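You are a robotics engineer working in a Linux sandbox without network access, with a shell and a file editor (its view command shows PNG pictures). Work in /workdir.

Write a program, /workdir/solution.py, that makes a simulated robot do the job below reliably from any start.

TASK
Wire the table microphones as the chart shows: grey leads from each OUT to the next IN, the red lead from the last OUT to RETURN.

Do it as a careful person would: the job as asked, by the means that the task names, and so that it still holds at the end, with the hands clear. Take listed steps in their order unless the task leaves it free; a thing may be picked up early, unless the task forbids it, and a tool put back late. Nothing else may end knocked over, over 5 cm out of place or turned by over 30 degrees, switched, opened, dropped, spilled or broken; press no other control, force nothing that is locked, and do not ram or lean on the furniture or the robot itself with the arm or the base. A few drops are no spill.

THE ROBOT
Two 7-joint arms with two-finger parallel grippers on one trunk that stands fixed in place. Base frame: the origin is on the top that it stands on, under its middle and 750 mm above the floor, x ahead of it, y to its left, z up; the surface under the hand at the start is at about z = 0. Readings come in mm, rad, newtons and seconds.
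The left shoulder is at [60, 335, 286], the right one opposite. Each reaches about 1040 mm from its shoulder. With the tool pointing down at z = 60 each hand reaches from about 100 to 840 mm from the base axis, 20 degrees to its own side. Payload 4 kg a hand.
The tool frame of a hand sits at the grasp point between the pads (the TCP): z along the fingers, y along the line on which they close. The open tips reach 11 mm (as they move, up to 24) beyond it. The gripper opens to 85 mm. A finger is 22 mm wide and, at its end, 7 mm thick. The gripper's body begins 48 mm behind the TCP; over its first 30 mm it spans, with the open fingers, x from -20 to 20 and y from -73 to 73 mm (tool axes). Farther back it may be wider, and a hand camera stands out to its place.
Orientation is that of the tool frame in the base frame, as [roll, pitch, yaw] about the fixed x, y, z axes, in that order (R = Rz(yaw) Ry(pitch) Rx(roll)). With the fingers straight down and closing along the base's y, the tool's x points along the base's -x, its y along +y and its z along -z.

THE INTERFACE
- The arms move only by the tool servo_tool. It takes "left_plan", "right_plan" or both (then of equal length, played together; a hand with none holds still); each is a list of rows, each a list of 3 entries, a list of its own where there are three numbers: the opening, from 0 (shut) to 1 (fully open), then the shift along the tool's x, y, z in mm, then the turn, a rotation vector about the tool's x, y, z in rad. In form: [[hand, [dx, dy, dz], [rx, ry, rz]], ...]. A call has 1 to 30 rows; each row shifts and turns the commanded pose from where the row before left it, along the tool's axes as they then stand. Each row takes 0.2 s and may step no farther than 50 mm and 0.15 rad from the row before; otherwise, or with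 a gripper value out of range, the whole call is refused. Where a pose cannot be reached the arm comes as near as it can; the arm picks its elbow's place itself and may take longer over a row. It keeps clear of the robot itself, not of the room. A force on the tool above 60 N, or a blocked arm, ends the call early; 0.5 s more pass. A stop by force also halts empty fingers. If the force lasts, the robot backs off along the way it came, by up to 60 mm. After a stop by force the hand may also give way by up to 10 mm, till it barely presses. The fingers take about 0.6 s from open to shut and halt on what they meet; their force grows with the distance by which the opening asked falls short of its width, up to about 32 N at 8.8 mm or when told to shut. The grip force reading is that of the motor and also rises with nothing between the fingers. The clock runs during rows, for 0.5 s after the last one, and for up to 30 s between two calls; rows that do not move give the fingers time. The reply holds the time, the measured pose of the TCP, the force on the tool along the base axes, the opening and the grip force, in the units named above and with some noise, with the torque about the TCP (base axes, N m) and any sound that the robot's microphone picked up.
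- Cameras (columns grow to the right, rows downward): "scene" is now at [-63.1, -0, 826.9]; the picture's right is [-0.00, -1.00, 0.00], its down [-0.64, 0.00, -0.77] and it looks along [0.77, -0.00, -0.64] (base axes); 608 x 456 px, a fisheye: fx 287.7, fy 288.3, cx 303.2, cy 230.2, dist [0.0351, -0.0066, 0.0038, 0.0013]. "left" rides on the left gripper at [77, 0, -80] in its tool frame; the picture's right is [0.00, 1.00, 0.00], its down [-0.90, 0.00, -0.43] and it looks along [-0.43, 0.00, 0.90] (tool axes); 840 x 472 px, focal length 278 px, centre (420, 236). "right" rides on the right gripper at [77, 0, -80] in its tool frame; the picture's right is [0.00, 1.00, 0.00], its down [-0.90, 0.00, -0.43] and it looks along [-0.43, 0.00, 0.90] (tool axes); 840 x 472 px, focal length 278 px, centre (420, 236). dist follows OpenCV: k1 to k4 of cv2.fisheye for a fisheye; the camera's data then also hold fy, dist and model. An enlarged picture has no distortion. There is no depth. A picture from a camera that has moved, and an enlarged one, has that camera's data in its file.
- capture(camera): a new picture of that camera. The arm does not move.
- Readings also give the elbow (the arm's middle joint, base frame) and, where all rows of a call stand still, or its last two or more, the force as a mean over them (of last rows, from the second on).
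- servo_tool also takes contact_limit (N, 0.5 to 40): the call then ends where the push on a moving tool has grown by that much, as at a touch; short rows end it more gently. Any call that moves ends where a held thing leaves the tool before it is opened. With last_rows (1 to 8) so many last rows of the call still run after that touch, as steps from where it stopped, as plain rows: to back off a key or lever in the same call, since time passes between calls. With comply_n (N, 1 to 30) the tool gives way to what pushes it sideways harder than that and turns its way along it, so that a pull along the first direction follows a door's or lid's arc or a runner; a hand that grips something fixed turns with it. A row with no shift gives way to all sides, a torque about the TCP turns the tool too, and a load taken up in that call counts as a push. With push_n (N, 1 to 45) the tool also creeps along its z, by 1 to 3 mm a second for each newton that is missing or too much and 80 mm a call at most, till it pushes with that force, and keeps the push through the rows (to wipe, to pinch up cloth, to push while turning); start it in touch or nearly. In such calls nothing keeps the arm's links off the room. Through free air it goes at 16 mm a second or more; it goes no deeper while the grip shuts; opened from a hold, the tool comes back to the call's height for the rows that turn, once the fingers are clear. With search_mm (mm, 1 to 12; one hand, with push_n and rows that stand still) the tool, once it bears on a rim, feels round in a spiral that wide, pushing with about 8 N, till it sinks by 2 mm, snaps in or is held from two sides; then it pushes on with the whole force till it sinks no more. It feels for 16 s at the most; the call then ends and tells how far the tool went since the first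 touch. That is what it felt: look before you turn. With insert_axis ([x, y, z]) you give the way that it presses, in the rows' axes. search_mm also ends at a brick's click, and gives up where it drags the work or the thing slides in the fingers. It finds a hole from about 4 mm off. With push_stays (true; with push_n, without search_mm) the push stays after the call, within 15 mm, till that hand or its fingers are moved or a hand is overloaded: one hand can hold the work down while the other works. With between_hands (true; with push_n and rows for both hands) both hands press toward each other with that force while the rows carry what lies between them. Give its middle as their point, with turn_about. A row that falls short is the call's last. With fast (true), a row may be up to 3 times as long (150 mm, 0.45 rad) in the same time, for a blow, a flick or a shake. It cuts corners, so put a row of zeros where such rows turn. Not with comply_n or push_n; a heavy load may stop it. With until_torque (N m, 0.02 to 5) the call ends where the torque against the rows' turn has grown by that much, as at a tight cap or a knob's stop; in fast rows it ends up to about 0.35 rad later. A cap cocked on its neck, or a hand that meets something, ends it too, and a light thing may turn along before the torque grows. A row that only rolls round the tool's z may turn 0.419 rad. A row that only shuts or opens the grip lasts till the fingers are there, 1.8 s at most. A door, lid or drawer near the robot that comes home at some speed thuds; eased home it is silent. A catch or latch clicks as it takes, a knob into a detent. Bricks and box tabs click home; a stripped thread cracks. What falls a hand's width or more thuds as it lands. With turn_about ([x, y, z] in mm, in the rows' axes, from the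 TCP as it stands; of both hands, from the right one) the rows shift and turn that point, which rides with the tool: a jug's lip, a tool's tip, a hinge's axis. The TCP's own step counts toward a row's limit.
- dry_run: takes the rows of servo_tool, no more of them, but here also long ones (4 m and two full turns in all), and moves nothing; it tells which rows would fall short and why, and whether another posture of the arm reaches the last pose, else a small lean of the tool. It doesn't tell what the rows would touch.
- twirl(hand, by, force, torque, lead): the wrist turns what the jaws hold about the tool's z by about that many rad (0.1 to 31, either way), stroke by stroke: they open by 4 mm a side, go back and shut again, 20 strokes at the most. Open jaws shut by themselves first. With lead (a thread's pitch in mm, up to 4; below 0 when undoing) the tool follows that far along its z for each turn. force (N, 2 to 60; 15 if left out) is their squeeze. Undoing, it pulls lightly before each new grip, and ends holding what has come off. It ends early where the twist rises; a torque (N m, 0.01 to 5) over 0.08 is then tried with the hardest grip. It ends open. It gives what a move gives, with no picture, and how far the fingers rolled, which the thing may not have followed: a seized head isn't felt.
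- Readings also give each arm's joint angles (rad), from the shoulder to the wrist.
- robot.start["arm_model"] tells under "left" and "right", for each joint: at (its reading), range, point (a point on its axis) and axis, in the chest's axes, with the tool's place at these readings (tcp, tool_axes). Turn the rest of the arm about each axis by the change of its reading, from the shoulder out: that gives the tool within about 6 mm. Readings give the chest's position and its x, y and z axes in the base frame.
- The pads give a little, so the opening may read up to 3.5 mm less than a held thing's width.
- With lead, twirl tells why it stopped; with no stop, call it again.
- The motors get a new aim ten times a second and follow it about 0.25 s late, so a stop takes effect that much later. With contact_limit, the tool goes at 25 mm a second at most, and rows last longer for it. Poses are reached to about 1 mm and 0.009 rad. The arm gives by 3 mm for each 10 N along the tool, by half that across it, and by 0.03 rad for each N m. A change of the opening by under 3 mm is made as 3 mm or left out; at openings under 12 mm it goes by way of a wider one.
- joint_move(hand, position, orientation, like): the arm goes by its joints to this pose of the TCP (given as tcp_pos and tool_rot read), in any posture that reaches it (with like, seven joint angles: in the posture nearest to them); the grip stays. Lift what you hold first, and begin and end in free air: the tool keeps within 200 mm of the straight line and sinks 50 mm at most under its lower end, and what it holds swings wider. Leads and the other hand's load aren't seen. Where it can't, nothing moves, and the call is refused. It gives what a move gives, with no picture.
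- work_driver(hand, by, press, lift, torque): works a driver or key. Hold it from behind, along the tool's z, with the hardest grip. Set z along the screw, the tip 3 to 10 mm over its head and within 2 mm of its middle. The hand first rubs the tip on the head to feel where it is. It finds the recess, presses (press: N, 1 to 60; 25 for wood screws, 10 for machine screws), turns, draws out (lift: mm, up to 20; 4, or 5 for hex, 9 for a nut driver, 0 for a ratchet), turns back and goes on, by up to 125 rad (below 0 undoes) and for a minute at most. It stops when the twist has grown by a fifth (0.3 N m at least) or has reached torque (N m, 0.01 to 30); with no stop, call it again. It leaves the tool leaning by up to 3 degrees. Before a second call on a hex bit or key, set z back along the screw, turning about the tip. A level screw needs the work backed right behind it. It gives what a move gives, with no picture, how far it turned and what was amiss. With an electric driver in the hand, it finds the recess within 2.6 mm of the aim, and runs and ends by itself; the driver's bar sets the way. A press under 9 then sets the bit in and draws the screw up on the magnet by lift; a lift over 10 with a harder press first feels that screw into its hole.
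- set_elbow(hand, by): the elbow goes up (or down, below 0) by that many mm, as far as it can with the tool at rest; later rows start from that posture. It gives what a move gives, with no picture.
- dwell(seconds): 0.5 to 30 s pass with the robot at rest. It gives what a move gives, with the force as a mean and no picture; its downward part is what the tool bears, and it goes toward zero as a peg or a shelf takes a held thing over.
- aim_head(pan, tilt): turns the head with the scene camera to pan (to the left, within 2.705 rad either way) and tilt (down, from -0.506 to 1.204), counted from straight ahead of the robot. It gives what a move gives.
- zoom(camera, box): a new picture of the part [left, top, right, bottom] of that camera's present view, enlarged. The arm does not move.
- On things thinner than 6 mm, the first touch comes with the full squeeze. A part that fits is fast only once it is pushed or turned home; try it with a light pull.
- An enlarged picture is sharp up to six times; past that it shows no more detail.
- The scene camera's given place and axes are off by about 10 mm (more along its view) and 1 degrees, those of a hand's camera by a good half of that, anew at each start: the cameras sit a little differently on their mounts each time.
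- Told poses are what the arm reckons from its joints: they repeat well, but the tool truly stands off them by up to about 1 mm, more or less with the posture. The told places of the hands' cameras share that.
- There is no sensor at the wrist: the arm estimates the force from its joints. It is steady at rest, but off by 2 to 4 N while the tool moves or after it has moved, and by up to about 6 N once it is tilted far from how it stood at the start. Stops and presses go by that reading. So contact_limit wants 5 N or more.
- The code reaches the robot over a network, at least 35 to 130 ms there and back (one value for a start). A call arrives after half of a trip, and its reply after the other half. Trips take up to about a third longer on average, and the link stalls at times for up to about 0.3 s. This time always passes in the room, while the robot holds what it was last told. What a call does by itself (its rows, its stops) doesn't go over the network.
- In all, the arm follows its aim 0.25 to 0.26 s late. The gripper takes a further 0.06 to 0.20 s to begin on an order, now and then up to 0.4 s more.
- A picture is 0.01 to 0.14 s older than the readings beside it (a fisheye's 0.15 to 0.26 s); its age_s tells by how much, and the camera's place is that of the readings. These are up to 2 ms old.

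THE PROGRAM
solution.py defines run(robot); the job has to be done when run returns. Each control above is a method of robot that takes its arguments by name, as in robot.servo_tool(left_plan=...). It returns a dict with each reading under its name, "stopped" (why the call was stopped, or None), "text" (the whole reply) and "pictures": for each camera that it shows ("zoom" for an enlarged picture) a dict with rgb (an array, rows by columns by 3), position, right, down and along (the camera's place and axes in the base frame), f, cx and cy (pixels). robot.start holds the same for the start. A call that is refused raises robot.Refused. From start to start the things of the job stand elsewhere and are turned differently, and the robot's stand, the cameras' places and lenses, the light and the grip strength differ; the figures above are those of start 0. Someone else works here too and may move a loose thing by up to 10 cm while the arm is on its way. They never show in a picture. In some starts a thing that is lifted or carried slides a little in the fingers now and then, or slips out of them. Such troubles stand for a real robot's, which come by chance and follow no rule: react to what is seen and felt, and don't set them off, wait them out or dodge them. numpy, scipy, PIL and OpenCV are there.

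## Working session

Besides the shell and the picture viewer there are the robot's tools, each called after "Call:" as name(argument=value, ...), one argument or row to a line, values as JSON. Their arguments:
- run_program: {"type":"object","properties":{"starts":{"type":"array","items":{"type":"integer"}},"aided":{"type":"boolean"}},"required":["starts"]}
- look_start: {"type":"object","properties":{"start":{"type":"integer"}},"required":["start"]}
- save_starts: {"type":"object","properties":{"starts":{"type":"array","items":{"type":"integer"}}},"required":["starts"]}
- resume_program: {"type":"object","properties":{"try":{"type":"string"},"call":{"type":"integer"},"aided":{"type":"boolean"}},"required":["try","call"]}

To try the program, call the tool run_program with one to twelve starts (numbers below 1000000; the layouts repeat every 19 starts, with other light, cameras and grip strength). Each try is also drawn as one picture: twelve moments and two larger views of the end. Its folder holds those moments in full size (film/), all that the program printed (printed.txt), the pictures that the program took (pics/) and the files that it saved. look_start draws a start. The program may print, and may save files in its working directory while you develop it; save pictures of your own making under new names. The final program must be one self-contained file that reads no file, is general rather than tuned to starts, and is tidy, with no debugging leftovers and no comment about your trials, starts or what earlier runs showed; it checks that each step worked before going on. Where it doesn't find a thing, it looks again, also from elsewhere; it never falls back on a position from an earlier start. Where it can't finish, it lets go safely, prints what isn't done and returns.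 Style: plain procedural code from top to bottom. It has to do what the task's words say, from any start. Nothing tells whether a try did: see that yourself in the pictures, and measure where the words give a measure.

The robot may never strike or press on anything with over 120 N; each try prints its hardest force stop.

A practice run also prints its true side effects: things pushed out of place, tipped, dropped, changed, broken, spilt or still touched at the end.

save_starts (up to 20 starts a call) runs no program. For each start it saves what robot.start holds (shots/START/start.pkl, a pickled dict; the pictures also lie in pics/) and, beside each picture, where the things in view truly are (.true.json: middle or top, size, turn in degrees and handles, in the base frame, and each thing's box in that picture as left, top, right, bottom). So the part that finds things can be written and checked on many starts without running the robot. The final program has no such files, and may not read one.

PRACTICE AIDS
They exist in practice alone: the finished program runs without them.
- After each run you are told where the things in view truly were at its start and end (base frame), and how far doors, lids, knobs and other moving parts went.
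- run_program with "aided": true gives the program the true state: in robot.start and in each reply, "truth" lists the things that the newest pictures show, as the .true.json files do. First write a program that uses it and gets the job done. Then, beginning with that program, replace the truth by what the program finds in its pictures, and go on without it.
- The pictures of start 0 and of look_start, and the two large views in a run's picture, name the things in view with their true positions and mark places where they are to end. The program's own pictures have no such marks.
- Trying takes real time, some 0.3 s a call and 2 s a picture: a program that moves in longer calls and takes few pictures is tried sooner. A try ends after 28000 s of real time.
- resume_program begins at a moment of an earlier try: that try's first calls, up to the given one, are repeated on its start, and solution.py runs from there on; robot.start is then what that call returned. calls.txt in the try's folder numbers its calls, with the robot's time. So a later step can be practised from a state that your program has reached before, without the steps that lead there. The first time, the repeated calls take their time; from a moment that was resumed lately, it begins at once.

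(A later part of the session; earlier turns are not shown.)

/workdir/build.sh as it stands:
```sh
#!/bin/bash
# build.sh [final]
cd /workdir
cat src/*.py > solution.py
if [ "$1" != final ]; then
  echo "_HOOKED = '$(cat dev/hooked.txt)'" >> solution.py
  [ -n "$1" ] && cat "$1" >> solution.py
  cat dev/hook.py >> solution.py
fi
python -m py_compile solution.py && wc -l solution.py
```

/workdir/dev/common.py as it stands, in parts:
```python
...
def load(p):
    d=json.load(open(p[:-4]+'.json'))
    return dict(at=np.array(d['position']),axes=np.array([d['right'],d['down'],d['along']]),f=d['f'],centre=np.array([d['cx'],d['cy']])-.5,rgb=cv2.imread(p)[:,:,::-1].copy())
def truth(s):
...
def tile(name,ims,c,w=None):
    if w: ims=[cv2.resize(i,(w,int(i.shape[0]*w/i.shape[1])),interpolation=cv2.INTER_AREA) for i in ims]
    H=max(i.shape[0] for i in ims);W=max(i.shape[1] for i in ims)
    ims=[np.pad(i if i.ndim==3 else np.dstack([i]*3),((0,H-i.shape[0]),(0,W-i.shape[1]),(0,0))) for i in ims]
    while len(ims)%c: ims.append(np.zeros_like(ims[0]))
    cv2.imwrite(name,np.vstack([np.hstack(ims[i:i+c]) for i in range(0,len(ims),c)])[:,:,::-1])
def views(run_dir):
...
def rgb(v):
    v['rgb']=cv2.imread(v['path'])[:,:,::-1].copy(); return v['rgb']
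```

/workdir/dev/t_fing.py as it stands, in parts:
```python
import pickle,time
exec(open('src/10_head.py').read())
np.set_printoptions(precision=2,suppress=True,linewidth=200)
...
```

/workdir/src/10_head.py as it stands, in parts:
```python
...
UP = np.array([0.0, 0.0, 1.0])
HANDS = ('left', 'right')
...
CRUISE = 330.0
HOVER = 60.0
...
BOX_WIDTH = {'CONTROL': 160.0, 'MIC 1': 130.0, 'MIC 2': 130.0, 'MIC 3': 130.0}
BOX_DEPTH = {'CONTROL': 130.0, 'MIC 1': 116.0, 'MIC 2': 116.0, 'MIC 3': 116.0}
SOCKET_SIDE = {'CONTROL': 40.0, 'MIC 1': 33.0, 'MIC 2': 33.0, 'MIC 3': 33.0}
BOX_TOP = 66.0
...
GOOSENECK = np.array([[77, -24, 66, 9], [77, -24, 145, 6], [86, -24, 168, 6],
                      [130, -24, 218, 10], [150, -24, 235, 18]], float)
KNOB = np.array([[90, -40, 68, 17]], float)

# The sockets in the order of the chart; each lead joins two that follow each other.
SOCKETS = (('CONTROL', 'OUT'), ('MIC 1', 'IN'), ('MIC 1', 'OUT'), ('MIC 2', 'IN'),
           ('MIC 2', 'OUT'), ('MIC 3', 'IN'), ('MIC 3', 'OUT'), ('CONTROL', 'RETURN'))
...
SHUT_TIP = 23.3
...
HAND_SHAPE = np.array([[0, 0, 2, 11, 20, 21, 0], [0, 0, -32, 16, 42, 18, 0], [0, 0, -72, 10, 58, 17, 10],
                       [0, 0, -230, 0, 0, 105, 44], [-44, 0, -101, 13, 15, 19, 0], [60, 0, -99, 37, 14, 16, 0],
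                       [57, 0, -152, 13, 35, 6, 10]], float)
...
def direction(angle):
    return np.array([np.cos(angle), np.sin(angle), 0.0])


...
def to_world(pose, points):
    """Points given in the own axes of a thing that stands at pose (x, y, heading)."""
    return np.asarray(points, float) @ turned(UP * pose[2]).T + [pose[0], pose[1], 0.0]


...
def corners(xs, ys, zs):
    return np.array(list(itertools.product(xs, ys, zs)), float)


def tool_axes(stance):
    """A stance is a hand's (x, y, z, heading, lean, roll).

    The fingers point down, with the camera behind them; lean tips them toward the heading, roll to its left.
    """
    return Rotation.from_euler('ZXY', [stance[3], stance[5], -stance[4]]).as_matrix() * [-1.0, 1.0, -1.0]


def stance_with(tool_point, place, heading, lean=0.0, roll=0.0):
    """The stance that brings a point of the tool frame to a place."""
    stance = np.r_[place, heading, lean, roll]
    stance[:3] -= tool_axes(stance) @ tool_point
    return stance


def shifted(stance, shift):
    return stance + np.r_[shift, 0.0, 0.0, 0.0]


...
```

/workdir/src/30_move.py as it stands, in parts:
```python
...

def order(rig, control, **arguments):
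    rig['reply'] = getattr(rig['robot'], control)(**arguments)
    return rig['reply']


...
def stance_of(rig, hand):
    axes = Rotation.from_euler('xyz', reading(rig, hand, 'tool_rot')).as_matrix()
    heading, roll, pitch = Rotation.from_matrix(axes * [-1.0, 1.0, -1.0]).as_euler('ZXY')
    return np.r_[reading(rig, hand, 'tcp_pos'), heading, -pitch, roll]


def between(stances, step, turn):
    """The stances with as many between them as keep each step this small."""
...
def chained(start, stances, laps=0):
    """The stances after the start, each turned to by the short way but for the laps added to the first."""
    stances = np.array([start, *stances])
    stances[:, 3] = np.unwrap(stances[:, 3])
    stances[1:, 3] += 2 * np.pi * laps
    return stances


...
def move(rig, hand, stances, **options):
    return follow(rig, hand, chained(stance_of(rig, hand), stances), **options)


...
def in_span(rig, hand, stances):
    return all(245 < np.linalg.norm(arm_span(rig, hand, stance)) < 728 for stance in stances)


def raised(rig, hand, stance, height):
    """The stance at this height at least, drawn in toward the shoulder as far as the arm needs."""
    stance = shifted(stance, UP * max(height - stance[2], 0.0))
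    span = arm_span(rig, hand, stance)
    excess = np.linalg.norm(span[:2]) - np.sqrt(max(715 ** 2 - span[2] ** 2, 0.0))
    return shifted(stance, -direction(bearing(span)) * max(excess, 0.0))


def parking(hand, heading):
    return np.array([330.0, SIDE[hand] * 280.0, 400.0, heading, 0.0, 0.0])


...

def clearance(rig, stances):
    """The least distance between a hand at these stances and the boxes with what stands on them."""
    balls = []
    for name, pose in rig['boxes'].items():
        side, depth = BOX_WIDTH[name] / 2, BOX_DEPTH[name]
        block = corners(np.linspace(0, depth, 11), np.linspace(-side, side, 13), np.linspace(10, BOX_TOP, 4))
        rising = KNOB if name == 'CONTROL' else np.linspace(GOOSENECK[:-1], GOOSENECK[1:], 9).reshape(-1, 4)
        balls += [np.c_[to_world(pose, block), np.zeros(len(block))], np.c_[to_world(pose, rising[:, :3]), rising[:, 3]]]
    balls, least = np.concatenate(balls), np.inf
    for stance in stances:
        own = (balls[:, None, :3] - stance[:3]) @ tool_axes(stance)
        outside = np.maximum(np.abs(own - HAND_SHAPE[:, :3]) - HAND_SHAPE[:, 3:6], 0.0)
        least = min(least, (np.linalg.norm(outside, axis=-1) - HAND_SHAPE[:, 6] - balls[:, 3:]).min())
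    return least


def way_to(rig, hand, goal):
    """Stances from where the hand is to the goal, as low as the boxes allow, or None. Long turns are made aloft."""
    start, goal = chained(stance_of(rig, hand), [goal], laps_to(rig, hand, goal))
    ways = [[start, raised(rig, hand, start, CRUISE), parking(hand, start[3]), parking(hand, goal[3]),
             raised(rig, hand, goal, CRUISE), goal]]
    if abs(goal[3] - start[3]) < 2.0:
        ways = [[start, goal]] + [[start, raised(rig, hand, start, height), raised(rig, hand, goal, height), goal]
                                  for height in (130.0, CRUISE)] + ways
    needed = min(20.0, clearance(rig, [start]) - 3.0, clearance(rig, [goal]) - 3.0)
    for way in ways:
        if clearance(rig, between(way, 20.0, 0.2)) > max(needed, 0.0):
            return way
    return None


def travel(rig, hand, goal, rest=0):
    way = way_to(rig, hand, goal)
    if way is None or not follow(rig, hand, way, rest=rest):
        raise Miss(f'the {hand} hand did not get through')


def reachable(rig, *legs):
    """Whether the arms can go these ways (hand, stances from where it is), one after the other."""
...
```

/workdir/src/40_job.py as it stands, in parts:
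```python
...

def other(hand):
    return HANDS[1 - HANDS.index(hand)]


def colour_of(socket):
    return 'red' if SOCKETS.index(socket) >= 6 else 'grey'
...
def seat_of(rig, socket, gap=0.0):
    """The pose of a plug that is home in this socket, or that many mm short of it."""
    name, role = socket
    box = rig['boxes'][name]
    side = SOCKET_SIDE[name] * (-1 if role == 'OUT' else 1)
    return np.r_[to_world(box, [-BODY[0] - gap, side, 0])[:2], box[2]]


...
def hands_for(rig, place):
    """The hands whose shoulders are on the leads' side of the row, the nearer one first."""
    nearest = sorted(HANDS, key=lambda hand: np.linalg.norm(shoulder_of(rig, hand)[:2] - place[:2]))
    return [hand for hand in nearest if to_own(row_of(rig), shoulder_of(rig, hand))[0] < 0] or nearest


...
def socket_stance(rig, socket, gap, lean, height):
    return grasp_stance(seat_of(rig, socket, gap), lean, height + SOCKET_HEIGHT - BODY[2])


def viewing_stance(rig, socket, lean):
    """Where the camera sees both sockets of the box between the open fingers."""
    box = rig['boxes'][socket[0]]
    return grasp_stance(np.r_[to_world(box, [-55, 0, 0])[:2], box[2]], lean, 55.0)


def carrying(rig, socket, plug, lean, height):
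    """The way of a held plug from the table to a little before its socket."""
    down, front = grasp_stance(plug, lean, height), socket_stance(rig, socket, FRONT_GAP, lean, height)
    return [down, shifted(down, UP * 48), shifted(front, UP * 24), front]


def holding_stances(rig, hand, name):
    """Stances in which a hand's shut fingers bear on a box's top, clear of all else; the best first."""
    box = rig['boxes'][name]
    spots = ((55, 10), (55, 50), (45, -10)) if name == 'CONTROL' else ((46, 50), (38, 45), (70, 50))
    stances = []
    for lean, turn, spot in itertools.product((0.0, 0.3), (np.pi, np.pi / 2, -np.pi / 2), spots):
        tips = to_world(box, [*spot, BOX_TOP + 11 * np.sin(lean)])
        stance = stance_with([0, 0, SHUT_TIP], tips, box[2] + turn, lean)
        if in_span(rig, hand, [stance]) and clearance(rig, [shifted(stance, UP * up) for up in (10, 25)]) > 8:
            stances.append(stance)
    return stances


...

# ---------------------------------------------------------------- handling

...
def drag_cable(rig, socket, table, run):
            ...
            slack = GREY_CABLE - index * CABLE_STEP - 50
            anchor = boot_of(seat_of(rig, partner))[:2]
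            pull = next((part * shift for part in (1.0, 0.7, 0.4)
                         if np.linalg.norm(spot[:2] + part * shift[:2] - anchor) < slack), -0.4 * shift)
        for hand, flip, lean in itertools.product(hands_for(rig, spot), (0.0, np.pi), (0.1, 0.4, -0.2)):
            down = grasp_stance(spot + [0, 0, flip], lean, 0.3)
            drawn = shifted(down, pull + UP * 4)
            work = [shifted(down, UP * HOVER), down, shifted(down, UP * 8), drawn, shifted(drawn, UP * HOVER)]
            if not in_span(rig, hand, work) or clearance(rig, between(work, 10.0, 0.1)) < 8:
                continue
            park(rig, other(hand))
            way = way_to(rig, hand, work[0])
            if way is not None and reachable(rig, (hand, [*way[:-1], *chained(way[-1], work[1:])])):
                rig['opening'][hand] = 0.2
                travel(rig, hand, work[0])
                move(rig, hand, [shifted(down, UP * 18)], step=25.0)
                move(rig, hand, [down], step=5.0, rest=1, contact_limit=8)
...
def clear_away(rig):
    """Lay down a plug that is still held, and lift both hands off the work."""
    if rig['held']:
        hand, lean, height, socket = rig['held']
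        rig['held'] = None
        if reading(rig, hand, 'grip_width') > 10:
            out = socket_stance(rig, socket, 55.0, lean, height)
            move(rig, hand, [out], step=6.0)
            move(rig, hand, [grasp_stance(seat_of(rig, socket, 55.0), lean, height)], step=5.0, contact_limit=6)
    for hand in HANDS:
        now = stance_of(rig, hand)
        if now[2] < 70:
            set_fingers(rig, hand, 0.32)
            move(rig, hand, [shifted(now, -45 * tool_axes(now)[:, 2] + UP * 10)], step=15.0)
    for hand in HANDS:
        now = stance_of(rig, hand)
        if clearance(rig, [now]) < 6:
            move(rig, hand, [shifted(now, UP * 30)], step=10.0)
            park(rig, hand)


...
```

View /tmp/a.png

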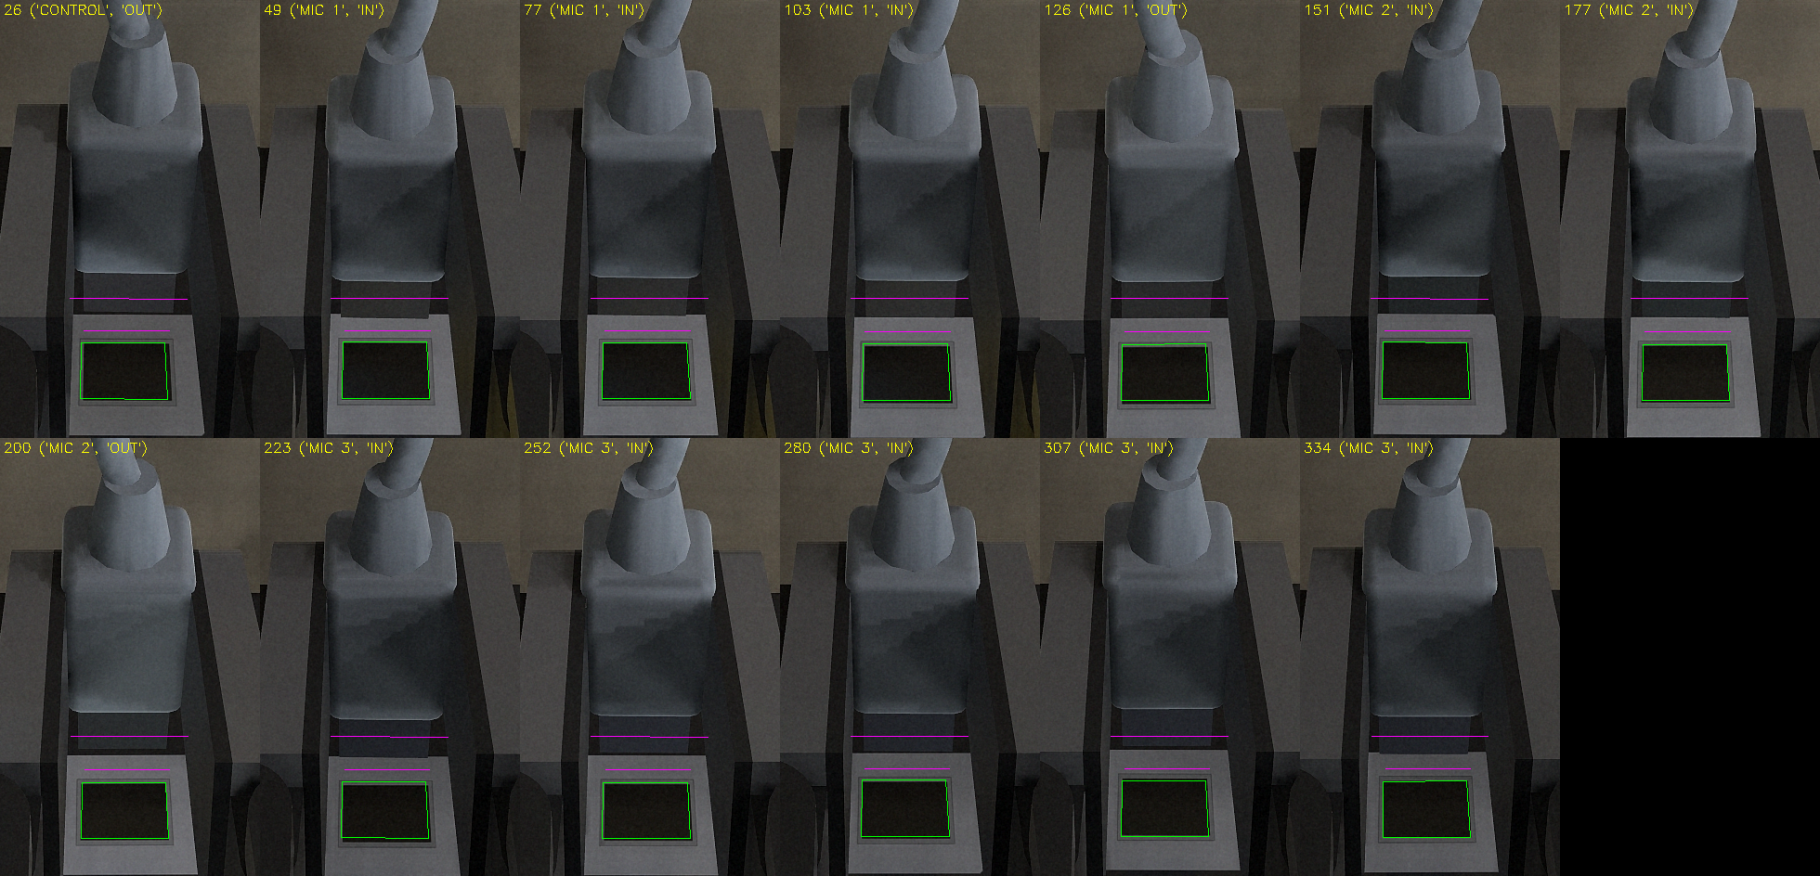

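```bash
cd /workdir && cat > dev/x1.py <<'E'
def run(robot):
    rig = {'robot': robot, 'reply': robot.start, 'opening': {'left':0.0,'right':0.0}}
    here = stance_of(rig,'left')
    move(rig,'left',[shifted(here, 30*direction(here[3]))], step=1.5, contact_limit=20)
    print(rig['reply']['text'])
    robot.capture(camera='scene')
    robot.zoom(camera='scene',box=[230,100,430,250])
    robot.capture(camera='right')
E
./build.sh dev/x1.py
```

```text
1085 solution.py
```

Call:
resume_program(
  try="runs/013_start0",
  call=50,
)

```text
start 0: the program ran to its end; ended at 101 s after 4 calls; force stops 0; side effects: mic is still touched; mic lead b is still touched; picture: runs/014_start0/film.png
truly, at the start (base frame, mm): short grey lead middle [541.0, 98.0, 3.0]; grey plug middle [591.0, 24.0, 7.0], turned -176.0 degrees; grey plug middle [501.0, 18.0, 7.0], turned -176.0 degrees; short grey lead middle [387.0, 139.0, 3.0]; grey plug middle [466.0, 96.0, 7.0], turned -149.0 degrees; grey plug middle [389.0, 49.0, 7.0], turned -149.0 degrees; short grey lead middle [200.0, 137.0, 3.0]; grey plug middle [243.0, 61.0, 7.0], turned -178.0 degrees; grey plug middle [153.0, 58.0, 7.0], turned -178.0 degrees; long red lead middle [459.0, 207.0, 2.0]; red plug middle [754.0, 43.0, 7.0], turned 172.0 degrees; red plug middle [130.0, 131.0, 7.0], turned 172.0 degrees; green table microphone middle [296.0, -133.0, 126.0], turned 179.0 degrees; yellow table microphone middle [467.0, -134.0, 126.0], turned 172.0 degrees; wiring chart middle [376.0, -333.0, 133.0], turned 179.0 degrees; blue table microphone middle [138.0, -127.0, 126.0], turned 173.0 degrees
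truly, at the end (base frame, mm): short grey lead middle [572.0, 17.0, 18.0]; grey plug middle [618.0, -80.0, 30.0], turned -170.0 degrees; grey plug middle [513.0, -38.0, 29.0], turned 173.0 degrees; short grey lead middle [387.0, 139.0, 3.0]; grey plug middle [466.0, 96.0, 7.0], turned -149.0 degrees; grey plug middle [389.0, 49.0, 7.0], turned -149.0 degrees; short grey lead middle [200.0, 137.0, 3.0]; grey plug middle [243.0, 61.0, 7.0], turned -178.0 degrees; grey plug middle [153.0, 58.0, 7.0], turned -178.0 degrees; long red lead middle [459.0, 207.0, 2.0]; red plug middle [754.0, 43.0, 7.0], turned 172.0 degrees; red plug middle [130.0, 131.0, 7.0], turned 172.0 degrees; yellow table microphone middle [467.0, -134.0, 126.0], turned 172.0 degrees; control unit middle [671.0, -149.0, 39.0], turned -170.0 degrees; green table microphone middle [296.0, -133.0, 126.0], turned 179.0 degrees; wiring chart middle [376.0, -333.0, 133.0], turned 179.0 degrees
time_s: 100.6
left_tcp_pos: [514.3, -33.6, 49.2]
left_tool_rot: [-3.138, 0.279, 1.444]
left_contact_force: [-0.9, 5.6, -1.1]
left_ft_torque: [-0.67, 0.16, 0.06]
left_grip_width: 15.3
left_gripper_force: 32.2
left_joint angles: [0.188, 0.962, -0.646, 1.466, 0.398, 0.737, -2.293]
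left_elbow: [398.1, 272.1, 530.0]
right_tcp_pos: [522.2, -105.7, 89.8]
right_tool_rot: [-3.14, 0.016, -1.708]
right_contact_force: [-7.9, -4.6, 23.9]
right_still pressing with: 24
right_ft_torque: [-0.1, -0.07, -0.01]
right_grip_width: 0.0
right_gripper_force: 22.5
right_joint angles: [0.208, 0.75, -0.389, 1.567, 0.326, 0.878, -2.417]
right_elbow: [340.0, -277.0, 595.0]
left joints allow a turn about the tool's z of: [5.934, -1.745]
chest position: [-0.1, 0.0, 285.6]
chest axes: [[1.0, 0.0, 0.0004], [0.0, 1.0, -0.0001], [-0.0004, 0.0001, 1.0]]
head pan, tilt: [0.0, 1.002]
stopped in row 16 (left hand): the force on the tool changed by as much as was asked (hand on the other arm); the commanded pose now lies on the row's line, as far along as the tool got
real 9 cpu 0
```

```bash
cd /workdir && cat > dev/k2.py <<'E'
import sys; sys.path.insert(0,'/workdir/dev')
from common import *
def hand_balls(stance):
    balls=[]
    for *mid,a,b,c,r in HAND_SHAPE:
        pts=mid+corners(*[np.linspace(-h,h,int(np.ceil(h/6))+1) for h in (a,b,c)])
        balls.append(np.c_[stance[:3]+pts@tool_axes(stance).T,np.full(len(pts),r)])
    return np.concatenate(balls)
def gap(balls,stance):
    own = (balls[:, None, :3] - stance[:3]) @ tool_axes(stance)
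    outside = np.maximum(np.abs(own - HAND_SHAPE[:, :3]) - HAND_SHAPE[:, 3:6], 0.0)
    return (np.linalg.norm(outside, axis=-1) - HAND_SHAPE[:, 6] - balls[:, 3:]).min()
rig={'boxes':{'CONTROL':np.array([0,330,0.]),'MIC 1':np.array([0,155,0.]),'MIC 2':np.array([0,0,0.]),'MIC 3':np.array([0,-155,0.])}}
print(len(hand_balls(np.zeros(6))))
for name in ('MIC 2','CONTROL'):
  box=rig['boxes'][name]
  C=[]
  for d,l,turn,lean,roll in itertools.product((15,30,45,60,75,95),(-55,-30,0,20,40,55),(np.pi,np.pi/2,-np.pi/2,2.4,-2.4),(0,0.25),(0,-.25,.25)):
    st=stance_with([0,0,SHUT_TIP],to_world(box,[d,l,BOX_TOP+11*np.sin(lean)+7*abs(np.sin(roll))]),turn,lean,roll)
    c=clearance(rig,[shifted(st,UP*u) for u in (22,40)])
    if c>9: C.append((d,l,round(turn,1),lean,roll,c,hand_balls(st)))
  for role in ('IN','OUT'):
    for il in (0.05,0.25):
        s=socket_stance(rig,(name,role),-3,il,1.8)
        side=SOCKET_SIDE[name]*(1 if role=='IN' else -1)
        R=[(abs(c[1]-side),c[:5],round(c[5]),round(gap(c[6],s))) for c in C]
        R=[r for r in R if r[3]>5]
        R.sort(key=lambda r:(r[0]+40*(r[1][3]!=0)+40*(r[1][4]!=0)-min(r[2],r[3],20)))
        print(name,role,il,'own',round(clearance(rig,[s])))
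        for r in R[:7]: print('    ',r[1:])
E
python dev/k2.py; cat > dev/k3.py <<'E'
import sys; sys.path.insert(0,'/workdir/dev')
from common import *
for s in range(19):
    b,p=truth(s)
    print(s,{k[-1]:(int(v[0]),int(v[1])) for k,v in b.items()},[(int(v[0]),int(v[1]),round(v[2],1)) for c,v in p if c=='red'])
E
python dev/k3.py
```

```text
618
MIC 2 IN 0.05 own 0
     ((45, -55, 1.6, 0.25, 0), 16, 16)
     ((15, -55, 1.6, 0.25, 0), 22, 14)
     ((30, -55, 1.6, 0.25, 0), 19, 14)
     ((30, -55, 2.4, 0, -0.25), 13, 14)
     ((30, -55, 3.1, 0, -0.25), 21, 11)
     ((15, -55, 2.4, 0, -0.25), 19, 10)
     ((45, -55, 3.1, 0, -0.25), 10, 23)
MIC 2 IN 0.25 own 2
     ((60, 55, -1.6, 0.25, 0), 11, 7)
     ((30, 0, 2.4, 0.25, -0.25), 13, 7)
     ((30, -55, 3.1, 0, -0.25), 21, 27)
     ((15, -55, 2.4, 0, -0.25), 19, 16)
     ((30, -55, 1.6, 0.25, 0), 19, 16)
     ((45, -55, 1.6, 0.25, 0), 16, 24)
     ((15, -55, 1.6, 0.25, 0), 22, 14)
MIC 2 OUT 0.05 own 0
     ((45, 40, 3.1, 0, 0.25), 10, 11)
     ((45, 55, -1.6, 0.25, 0), 21, 16)
     ((15, 55, -1.6, 0.25, 0), 22, 14)
     ((30, 55, -1.6, 0.25, 0), 22, 14)
     ((30, 55, 3.1, 0, 0.25), 17, 11)
     ((60, 55, -1.6, 0.25, 0), 11, 22)
     ((15, 55, -2.4, 0, 0.25), 18, 10)
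MIC 2 OUT 0.25 own 2
     ((60, 20, 1.6, 0, 0), 15, 12)
     ((60, 20, -1.6, 0, 0), 15, 12)
     ((45, 20, 3.1, 0, 0), 9, 8)
     ((45, -55, 3.1, 0, -0.25), 10, 6)
     ((60, 40, 1.6, 0, 0), 20, 13)
     ((60, 40, -1.6, 0, 0), 19, 13)
     ((45, 0, 3.1, 0, 0.25), 10, 10)
CONTROL IN 0.05 own 0
     ((95, 40, 2.4, 0, 0), 22, 12)
     ((95, 40, -2.4, 0, 0), 22, 12)
     ((95, 55, -2.4, 0, 0), 22, 6)
     ((95, 20, 2.4, 0, 0), 22, 6)
     ((95, 40, 3.1, 0.25, 0), 22, 32)
     ((95, 40, 2.4, 0.25, 0), 23, 30)
     ((95, 40, -2.4, 0.25, 0), 23, 30)
CONTROL IN 0.25 own 2
     ((95, 40, 3.1, 0, 0), 22, 27)
     ((95, 40, 2.4, 0, 0), 22, 28)
     ((95, 40, -2.4, 0, 0), 22, 28)
     ((75, 40, 2.4, 0, 0), 22, 13)
     ((75, 40, -2.4, 0, 0), 22, 13)
     ((95, 40, 1.6, 0, 0), 22, 10)
     ((95, 40, -1.6, 0, 0), 22, 10)
CONTROL OUT 0.05 own 0
     ((95, 0, 3.1, 0, 0), 11, 10)
     ((95, 0, -2.4, 0, 0), 12, 6)
     ((95, 20, 3.1, 0, 0), 22, 30)
     ((95, 20, 1.6, 0, 0), 22, 22)
     ((95, 20, -1.6, 0, 0), 22, 22)
     ((60, -30, 3.1, 0.25, 0), 11, 8)
     ((95, 20, -2.4, 0, 0), 22, 16)
CONTROL OUT 0.25 own 2
     ((95, 0, 1.6, 0, 0), 18, 15)
     ((95, 0, -1.6, 0, 0), 18, 15)
     ((75, 0, 3.1, 0, 0), 12, 13)
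     ((75, 0, -2.4, 0, 0), 12, 12)
     ((95, 0, -2.4, 0, 0), 12, 32)
     ((95, 0, 3.1, 0, 0), 11, 29)
     ((60, 0, 3.1, 0, 0), 17, 10)
0 {'2': (297, -50), '1': (478, -52), '3': (148, -45)} [(754, 43, np.float64(-1.7)), (130, 131, np.float64(-1.7))]
1 {'1': (478, -66), '2': (305, -61), 'L': (661, -82)} [(766, 155, np.float64(-1.5)), (138, 102, np.float64(-1.5))]
2 {'2': (405, -147), '3': (405, -323), 'L': (423, 213), '1': (394, 31)} [(360, 210, np.float64(0.1)), (418, -417, np.float64(0.1))]
3 {'1': (481, -56), '2': (307, -55), 'L': (664, -65)} [(703, 16, np.float64(-1.8)), (85, 138, np.float64(-1.8))]
4 {'2': (297, -61), '1': (471, -64), '3': (132, -44)} [(737, 47, np.float64(-1.6)), (107, 34, np.float64(-1.6))]
5 {'2': (292, -51), '1': (450, -57), '3': (128, -50)} [(725, 63, np.float64(-1.6)), (96, 93, np.float64(-1.6))]
6 {'1': (480, -68), '2': (315, -48), 'L': (639, -64)} [(687, 17, np.float64(-1.6)), (58, 58, np.float64(-1.6))]
7 {'1': (475, -55), '2': (308, -57), 'L': (649, -53)} [(751, 87, np.float64(-1.7)), (128, 181, np.float64(-1.7))]
8 {'1': (479, -45), '2': (303, -55), 'L': (670, -73)} [(738, 116, np.float64(-1.4)), (116, 19, np.float64(-1.4))]
9 {'1': (472, -63), '2': (306, -53), 'L': (653, -69)} [(714, -19, np.float64(-1.7)), (88, 53, np.float64(-1.7))]
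10 {'1': (481, -59), '2': (303, -55), 'L': (669, -62)} [(787, -39, np.float64(-1.6)), (158, -5, np.float64(-1.6))]
11 {'3': (409, -292), 'L': (397, 221), '2': (400, -116), '1': (413, 31)} [(416, 333, np.float64(-0.1)), (363, -295, np.float64(-0.1))]
12 {'1': (481, -58), '2': (307, -58), 'L': (645, -69)} [(751, 91, np.float64(-1.5)), (122, 73, np.float64(-1.5))]
13 {'1': (520, -55), '2': (346, -58), '3': (184, -59)} [(820, 62, np.float64(-1.6)), (190, 65, np.float64(-1.6))]
14 {'1': (475, -56), '2': (302, -47), 'L': (670, -54)} [(768, 138, np.float64(-1.5)), (138, 114, np.float64(-1.5))]
15 {'2': (395, -137), '3': (402, -318), '1': (410, 33), 'L': (406, 214)} [(346, 224, np.float64(0.0)), (360, -406, np.float64(-0.0))]
16 {'1': (480, -50), '2': (303, -55), 'L': (660, -45)} [(805, 18, np.float64(-1.8)), (190, 154, np.float64(-1.8))]
17 {'L': (390, 220), '1': (401, 25), '3': (391, -301), '2': (405, -147)} [(317, 243, np.float64(-0.1)), (288, -386, np.float64(-0.1))]
18 {'2': (341, -41), '1': (510, -40), '3': (194, -42)} [(796, 0, np.float64(-1.8)), (170, 86, np.float64(-1.7))]
```

```bash
cd /workdir && python -c "
import pickle
s=pickle.load(open('shots/0/start.pkl','rb'))
print(s['arm_model']['left'])
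"; ls runs; python - <<'E'
import sys; sys.path.insert(0,'/workdir/dev')
from common import *
V=views('/workdir/runs/013_start0')
tile('/tmp/a.png',[rgb(V[0]),rgb(V[52]),rgb(V[2]),rgb(V[1])],2)
E
```

```text
{'at': [0.01763, 0.23091, -0.46548, 1.5701, 0.10524, 1.36432, 2.64871], 'range': [[-3.05433, 3.05433], [-2.19911, 2.19911], [-3.05433, 3.05433], [0.03491, 2.53073], [-3.05433, 3.05433], [-2.04204, 2.04204], [-3.05433, 3.05433]], 'point': [[60.0, 330.0, -128.3], [60.1, 335.4, 0.0], [108.4, 340.9, 204.8], [153.6, 334.4, 410.3], [330.4, 232.0, 368.4], [421.7, 182.7, 346.9], [421.8, 182.5, 179.4]], 'axis': [[0.0, 0.0, -1.0], [0.0175, 0.9998, 0.0], [0.2289, -0.004, 0.9734], [0.4525, 0.8858, -0.1028], [0.862, -0.464, -0.2038], [0.474, 0.8805, 0.0001], [0.0012, -0.0005, -1.0]], 'slides': [False, False, False, False, False, False, False], 'tcp': [421.9, 182.4, 37.4], 'tool_axes': [[-1.0, 0.0009, -0.0012], [0.0009, 1.0, -0.0005], [0.0012, -0.0005, -1.0]]}
002_start2
003_start0
004_start0
005_start0
006_start0
007_start0
008_start0
009_start0
009_start1
009_start11
009_start15
009_start2
009_start3
010_start0
010_start1
010_start2
010_start3
010_start4
010_start5
010_start6
010_start7
010_start8
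010_start9
011_start0
011_start2
012_start10
012_start11
012_start13
012_start15
012_start16
012_start6
013_start0
014_start0
```

View /tmp/a.png

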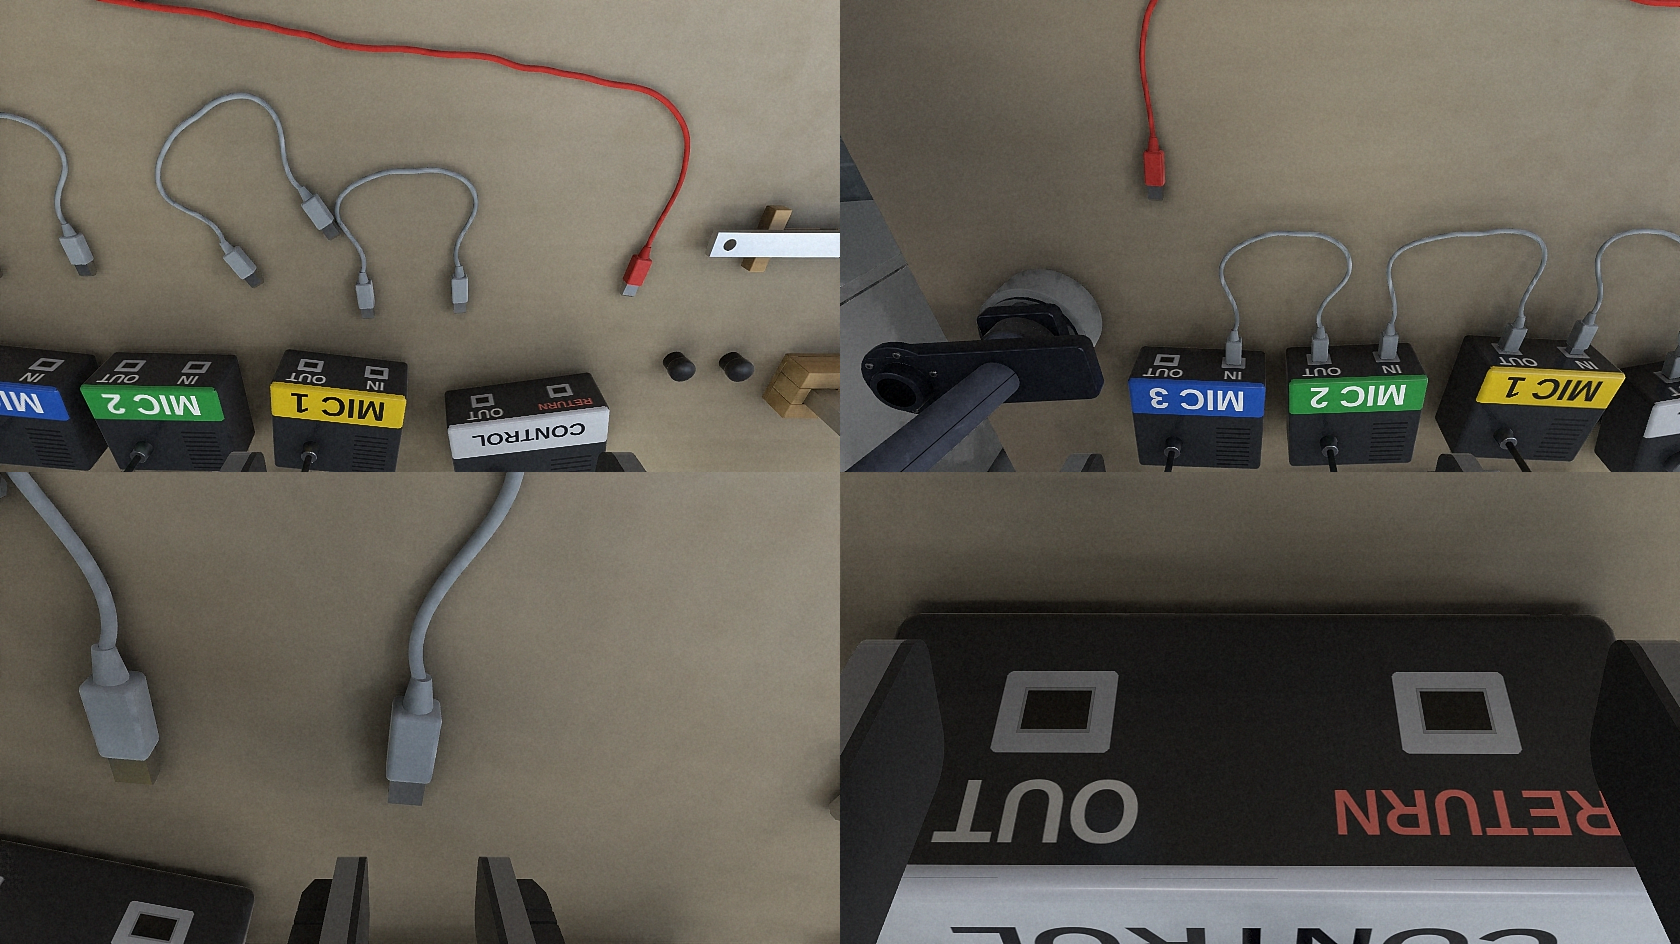

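```bash
cd /workdir && python - <<'E'
import re
p='src/30_move.py'; s=open(p).read()
a=s.index('def clearance('); b=s.index('def way_to(')
s=s[:a]+'''def box_balls(rig):
    """Balls (x, y, z, radius) that fill the boxes and what stands on them."""
    balls = []
    for name, pose in rig['boxes'].items():
        side, depth = BOX_WIDTH[name] / 2, BOX_DEPTH[name]
        block = corners(np.linspace(0, depth, 11), np.linspace(-side, side, 13), np.linspace(10, BOX_TOP, 4))
        rising = KNOB if name == 'CONTROL' else np.linspace(GOOSENECK[:-1], GOOSENECK[1:], 9).reshape(-1, 4)
        balls += [np.c_[to_world(pose, block), np.zeros(len(block))], np.c_[to_world(pose, rising[:, :3]), rising[:, 3]]]
    return np.concatenate(balls)


def hand_balls(stance):
    balls = []
    for block in HAND_SHAPE:
        points = block[:3] + corners(*[np.linspace(-half, half, int(np.ceil(half / 6)) + 1) for half in block[3:6]])
        balls.append(np.c_[stance[:3] + points @ tool_axes(stance).T, np.full(len(points), block[6])])
    return np.concatenate(balls)


def clearance(balls, stances):
    """The least distance between the balls and a hand at these stances, up to 50 mm."""
    least = 50.0
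    for stance in stances:
        own = (balls[:, :3] - stance[:3]) @ tool_axes(stance)
        near = (np.abs(own[:, :2]).max(1) < 190) & (own[:, 2] < 100)
        outside = np.maximum(np.abs(own[near, None] - HAND_SHAPE[:, :3]) - HAND_SHAPE[:, 3:6], 0.0)
        least = np.min(np.linalg.norm(outside, axis=-1) - HAND_SHAPE[:, 6] - balls[near, 3:], initial=least)
    return least


'''+s[b:]
s=s.replace('''    needed = min(20.0, clearance(rig, [start]) - 3.0, clearance(rig, [goal]) - 3.0)
    for way in ways:
        if clearance(rig, between(way, 20.0, 0.2)) > max(needed, 0.0):
            return way
    return None''','''    balls = np.r_[box_balls(rig), hand_balls(stance_of(rig, other(hand)))]
    needed = np.clip(clearance(balls, [start, goal]) - 3.0, 0.0, 20.0)
    return next((way for way in ways if clearance(balls, between(way, 20.0, 0.2)) > needed), None)''')
s=s.replace('''def order(rig''','''def other(hand):
    return HANDS[1 - HANDS.index(hand)]


def order(rig''',1)
open(p,'w').write(s)

p='src/40_job.py'; s=open(p).read()
s=s.replace('''def other(hand):
    return HANDS[1 - HANDS.index(hand)]


''','')
a=s.index('def holding_stances('); b=s.index('# ---------------------------------------------------------------- handling')
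s=s[:a]+'''def insertion_ways(rig, socket, plug, height):
    """Each hand and lean with room for the whole work on a plug, and the stances of that work."""
    balls = box_balls(rig)
    for hand, lean in itertools.product(hands_for(rig, seat_of(rig, socket)), (0.25, 0.1, 0.4, 0.0, 0.55, 0.7)):
        carry = carrying(rig, socket, plug, lean, height)
        work = chained(viewing_stance(rig, socket, lean),
                       [shifted(carry[0], UP * HOVER), *carry, socket_stance(rig, socket, -3.0, lean, height)])
        if in_span(rig, hand, work) and clearance(balls, between(work[1:-1], 10.0, 0.1)) > 5:
            yield hand, lean, work


def holding_stances(rig, hand, name, work):
    """Stances in which a hand's shut fingers bear on a box's top, clear of the other hand's work; the best first."""
    balls = box_balls(rig)
    for depth, side, turn, lean, roll in CONTROL_HOLDS if name == 'CONTROL' else MIC_HOLDS:
        tips = to_world(rig['boxes'][name], [depth, side, BOX_TOP + 11 * np.sin(lean) + 7 * abs(np.sin(roll))])
        stance = stance_with([0, 0, SHUT_TIP], tips, rig['boxes'][name][2] + turn, lean, roll)
        if (in_span(rig, hand, [stance]) and clearance(balls, [shifted(stance, UP * up) for up in (10, 25)]) > 8
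                and clearance(hand_balls(stance), work) > 8):
            yield stance


def plan_insertion(rig, socket, plug, height):
    """The hand, its lean and the other hand's stance on the box that get this plug home, or None."""
    for hand, lean, work in insertion_ways(rig, socket, plug, height):
        way = way_to(rig, hand, work[0])
        for hold in holding_stances(rig, other(hand), socket[0], work) if way else ():
            approach = way_to(rig, other(hand), shifted(hold, UP * 25))
            if approach and reachable(rig, (other(hand), [*approach, shifted(approach[-1], -UP * 25)]),
                                      (hand, [*way[:-1], *chained(way[-1], work[1:])])):
                return hand, lean, hold
    return None


'''+s[b:]
s=s.replace("clearance(rig, between(work, 10.0, 0.1))","clearance(box_balls(rig), between(work, 10.0, 0.1))").replace("clearance(rig, [now])","clearance(box_balls(rig), [now])")
open(p,'w').write(s)
p='src/10_head.py'; s=open(p).read()
s=s.replace('''
# The sockets in the order''','''
# Where a hand may bear on a box: inward, left, and the hand's turn, lean and roll.
MIC_HOLDS = ((46, 50, np.pi, 0, 0), (30, 55, np.pi, 0, 0.25), (30, -55, np.pi, 0, -0.25),
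             (60, 40, np.pi / 2, 0, 0), (60, 40, -np.pi / 2, 0, 0),
             (45, 55, -np.pi / 2, 0.25, 0), (45, -55, np.pi / 2, 0.25, 0))
CONTROL_HOLDS = ((55, 10, np.pi, 0, 0), (85, 25, np.pi, 0, 0), (85, 25, np.pi, 0.25, 0),
                 (95, 30, np.pi / 2, 0, 0), (95, 30, -np.pi / 2, 0, 0))

# The sockets in the order''')
open(p,'w').write(s)
E
cat > dev/x2.py <<'E'
def run(robot):
    rig = {'robot': robot, 'reply': robot.start, 'opening': dict.fromkeys(HANDS, 1.0)}
    for hand in HANDS:
        move(rig, hand, [raised(rig, hand, stance_of(rig, hand), CRUISE), parking(hand, 0.0)])
    def boxes(x,y,h):
        return {'CONTROL':np.array([660,-60,-1.57]),'MIC 1':np.array([480,-55,-1.57]),'MIC 2':np.array([305,-55,-1.57]),'MIC 3':np.array([x+33,y,h])}
    rig['boxes']=boxes(100,-45,-1.57)
    travel(rig,'left',np.array([200,60,300,-1.57,0.15,0]))
    sock=('MIC 3','OUT')
    for x,y,h in [(x,-48,-1.57+d) for x in (80,92,105) for d in (-.14,0,.14)]:
        rig['boxes']=boxes(x,y,h)
        out=[]
        for lean in (0,0.1,0.25,0.4):
            st=[viewing_stance(rig,sock,lean),socket_stance(rig,sock,30,lean,1.8),socket_stance(rig,sock,-3,lean,1.8)]
            ok=reachable(rig,('left',chained(stance_of(rig,'left'),st)))
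            out.append(int(ok))
        print(x,round(h,2),out)
    robot.zoom(camera='left',box=[0,0,840,472])
    travel(rig,'left',np.array([260,60,150,-2.9,0.9,0]),rest=2)
    robot.capture(camera='left')
E
./build.sh dev/x2.py
```

```text
1118 solution.py
```

Call:
run_program(
  starts=[16],
)

```text
start 16: the program ran to its end; ended at 23 s after 43 calls; force stops 0; side effects: none; picture: runs/015_start16/film.png
truly, at the start (base frame, mm): short grey lead middle [571.0, 117.0, 3.0]; grey plug middle [633.0, 52.0, 7.0], turned -166.0 degrees; grey plug middle [545.0, 31.0, 7.0], turned -166.0 degrees; short grey lead middle [380.0, 91.0, 4.0]; grey plug middle [460.0, 62.0, 7.0], turned -141.0 degrees; grey plug middle [399.0, 0.0, 7.0], turned -141.0 degrees; short grey lead middle [306.0, 63.0, 4.0]; grey plug middle [337.0, -16.0, 7.0], turned 169.0 degrees; grey plug middle [248.0, -11.0, 7.0], turned 170.0 degrees; long red lead middle [523.0, 205.0, 2.0]; red plug middle [805.0, 18.0, 7.0], turned 168.0 degrees; red plug middle [190.0, 154.0, 7.0], turned 168.0 degrees; wiring chart middle [405.0, -337.0, 133.0], turned -179.0 degrees; yellow table microphone middle [469.0, -132.0, 126.0], turned 172.0 degrees; green table microphone middle [303.0, -138.0, 126.0], turned 180.0 degrees; control unit middle [664.0, -110.0, 39.0], turned -177.0 degrees
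truly, at the end (base frame, mm): short grey lead middle [571.0, 117.0, 3.0]; grey plug middle [633.0, 52.0, 7.0], turned -166.0 degrees; grey plug middle [545.0, 31.0, 7.0], turned -166.0 degrees; short grey lead middle [380.0, 91.0, 4.0]; grey plug middle [460.0, 62.0, 7.0], turned -141.0 degrees; grey plug middle [399.0, 0.0, 7.0], turned -141.0 degrees; short grey lead middle [306.0, 63.0, 4.0]; grey plug middle [337.0, -16.0, 7.0], turned 169.0 degrees; grey plug middle [248.0, -11.0, 7.0], turned 170.0 degrees; long red lead middle [523.0, 205.0, 2.0]; red plug middle [805.0, 18.0, 7.0], turned 168.0 degrees; red plug middle [190.0, 154.0, 7.0], turned 168.0 degrees; green table microphone middle [303.0, -138.0, 126.0], turned 180.0 degrees; blue table microphone middle [116.0, -148.0, 126.0], turned 176.0 degrees; yellow table microphone middle [469.0, -132.0, 126.0], turned 172.0 degrees; wiring chart middle [405.0, -337.0, 133.0], turned -179.0 degrees
80 -1.71 [0, 0, 0, 0]
80 -1.57 [0, 0, 0, 0]
80 -1.43 [0, 0, 0, 0]
92 -1.71 [0, 0, 0, 0]
92 -1.57 [0, 0, 0, 0]
92 -1.43 [0, 0, 0, 0]
105 -1.71 [1, 1, 1, 0]
105 -1.57 [0, 0, 0, 0]
105 -1.43 [0, 0, 0, 0]
real 17 cpu 1
```

```bash
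cd /workdir && grep dry runs/015_start16/log.txt | cut -c1-300 | awk 'NR%4==1 || NR%4==3'; ls runs/015_start16/pics; python - <<'E'
import sys; sys.path.insert(0,'/workdir/dev')
from common import *
P=sorted(glob.glob('/workdir/runs/015_start16/pics/*.png'))[-2:]
tile('/tmp/a.png',[load(p)['rgb'] for p in P],2)
E
```

```text
#5 dry 3 left hand would fall short: row 2, 3 (row 2: the arm would meet the robot's body; short by 19.0 mm and 0.0 rad; no clear posture reaches the last pose from here; it does with the tool turned by [0.035, 0.262, 0.0] rad about the base axes)
#7 dry 3 left hand would fall short: row 2, 3 (row 2: the arm would meet the robot's body; short by 16.0 mm and 0.0 rad; no clear posture reaches the last pose from here; it does with the tool turned by [0.07, 0.506, -0.14] rad about the base axes)
#9 dry 3 left hand would fall short: row 2, 3 (row 2: the arm would meet the robot's body; short by 24.0 mm and 0.0 rad; no clear posture reaches the last pose from here; it does with the tool turned by [0.0, 0.262, 0.0] rad about the base axes)
#11 dry 3 left hand would fall short: row 2, 3 (row 2: the arm would meet the robot's body; short by 23.0 mm and 0.0 rad; no clear posture reaches the last pose from here; it does with the tool turned by [0.0, 0.506, -0.14] rad about the base axes)
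#13 dry 3 left hand would fall short: row 2, 3 (row 2: the arm would meet the robot's body; short by 30.0 mm and 0.0 rad; no clear posture reaches the last pose from here; it does with the tool turned by [-0.035, 0.262, 0.0] rad about the base axes)
#15 dry 3 left hand would fall short: row 2, 3 (row 2: the arm would meet the robot's body; short by 33.0 mm and 0.0 rad; no clear posture reaches the last pose from here; it does with the tool turned by [-0.07, 0.506, -0.14] rad about the base axes)
#17 dry 3 left hand would fall short: row 2, 3 (row 2: the arm would meet the robot's body; short by 12.0 mm and 0.0 rad; no clear posture reaches the last pose from here; it does with the tool turned by [0.035, 0.262, 0.0] rad about the base axes)
#19 dry 3 left hand would fall short: row 2, 3 (row 2: the arm would meet the robot's body; short by 7.0 mm and 0.0 rad; no clear posture reaches the last pose from here; it does with the tool turned by [0.07, 0.506, -0.14] rad about the base axes)
#21 dry 3 left hand would fall short: row 2, 3 (row 2: the arm would meet the robot's body; short by 16.0 mm and 0.0 rad; no clear posture reaches the last pose from here; it does with the tool turned by [0.0, 0.262, 0.0] rad about the base axes)
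#23 dry 3 left hand would fall short: row 2, 3 (row 2: the arm would meet the robot's body; short by 14.0 mm and 0.0 rad; no clear posture reaches the last pose from here; it does with the tool turned by [0.0, 0.506, -0.14] rad about the base axes)
#25 dry 3 left hand would fall short: row 2, 3 (row 2: the arm would meet the robot's body; short by 20.0 mm and 0.0 rad; another posture of the arm reaches the last pose)
#27 dry 3 left hand would fall short: row 2, 3 (row 2: the arm would meet the robot's body; short by 22.0 mm and 0.0 rad; no clear posture reaches the last pose from here; it does with the tool turned by [-0.035, 0.244, -0.07] rad about the base axes)
#29 dry 3 every row is in reach
#31 dry 3 every row is in reach
#33 dry 3 left hand would fall short: row 2, 3 (row 2: the arm would meet the robot's body; short by 6.0 mm and 0.0 rad; another posture of the arm reaches the last pose)
#35 dry 3 left hand would fall short: row 2, 3 (row 2: the arm would meet the robot's body; short by 4.0 mm and 0.0 rad; no clear posture reaches the last pose from here; it does with the tool turned by [0.0, 0.262, -0.07] rad about the base axes)
#37 dry 3 left hand would fall short: row 2 (row 2: the arm would meet the robot's body; short by 11.0 mm and 0.0 rad; another posture of the arm reaches the last pose)
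#39 dry 3 left hand would fall short: row 2, 3 (row 2: the arm would meet the robot's body; short by 13.0 mm and 0.0 rad; another posture of the arm reaches the last pose)
000_left.json
000_left.png
000_right.json
000_right.png
000_scene.json
000_scene.png
043_zoom.json
043_zoom.png
046_left.json
046_left.png
```

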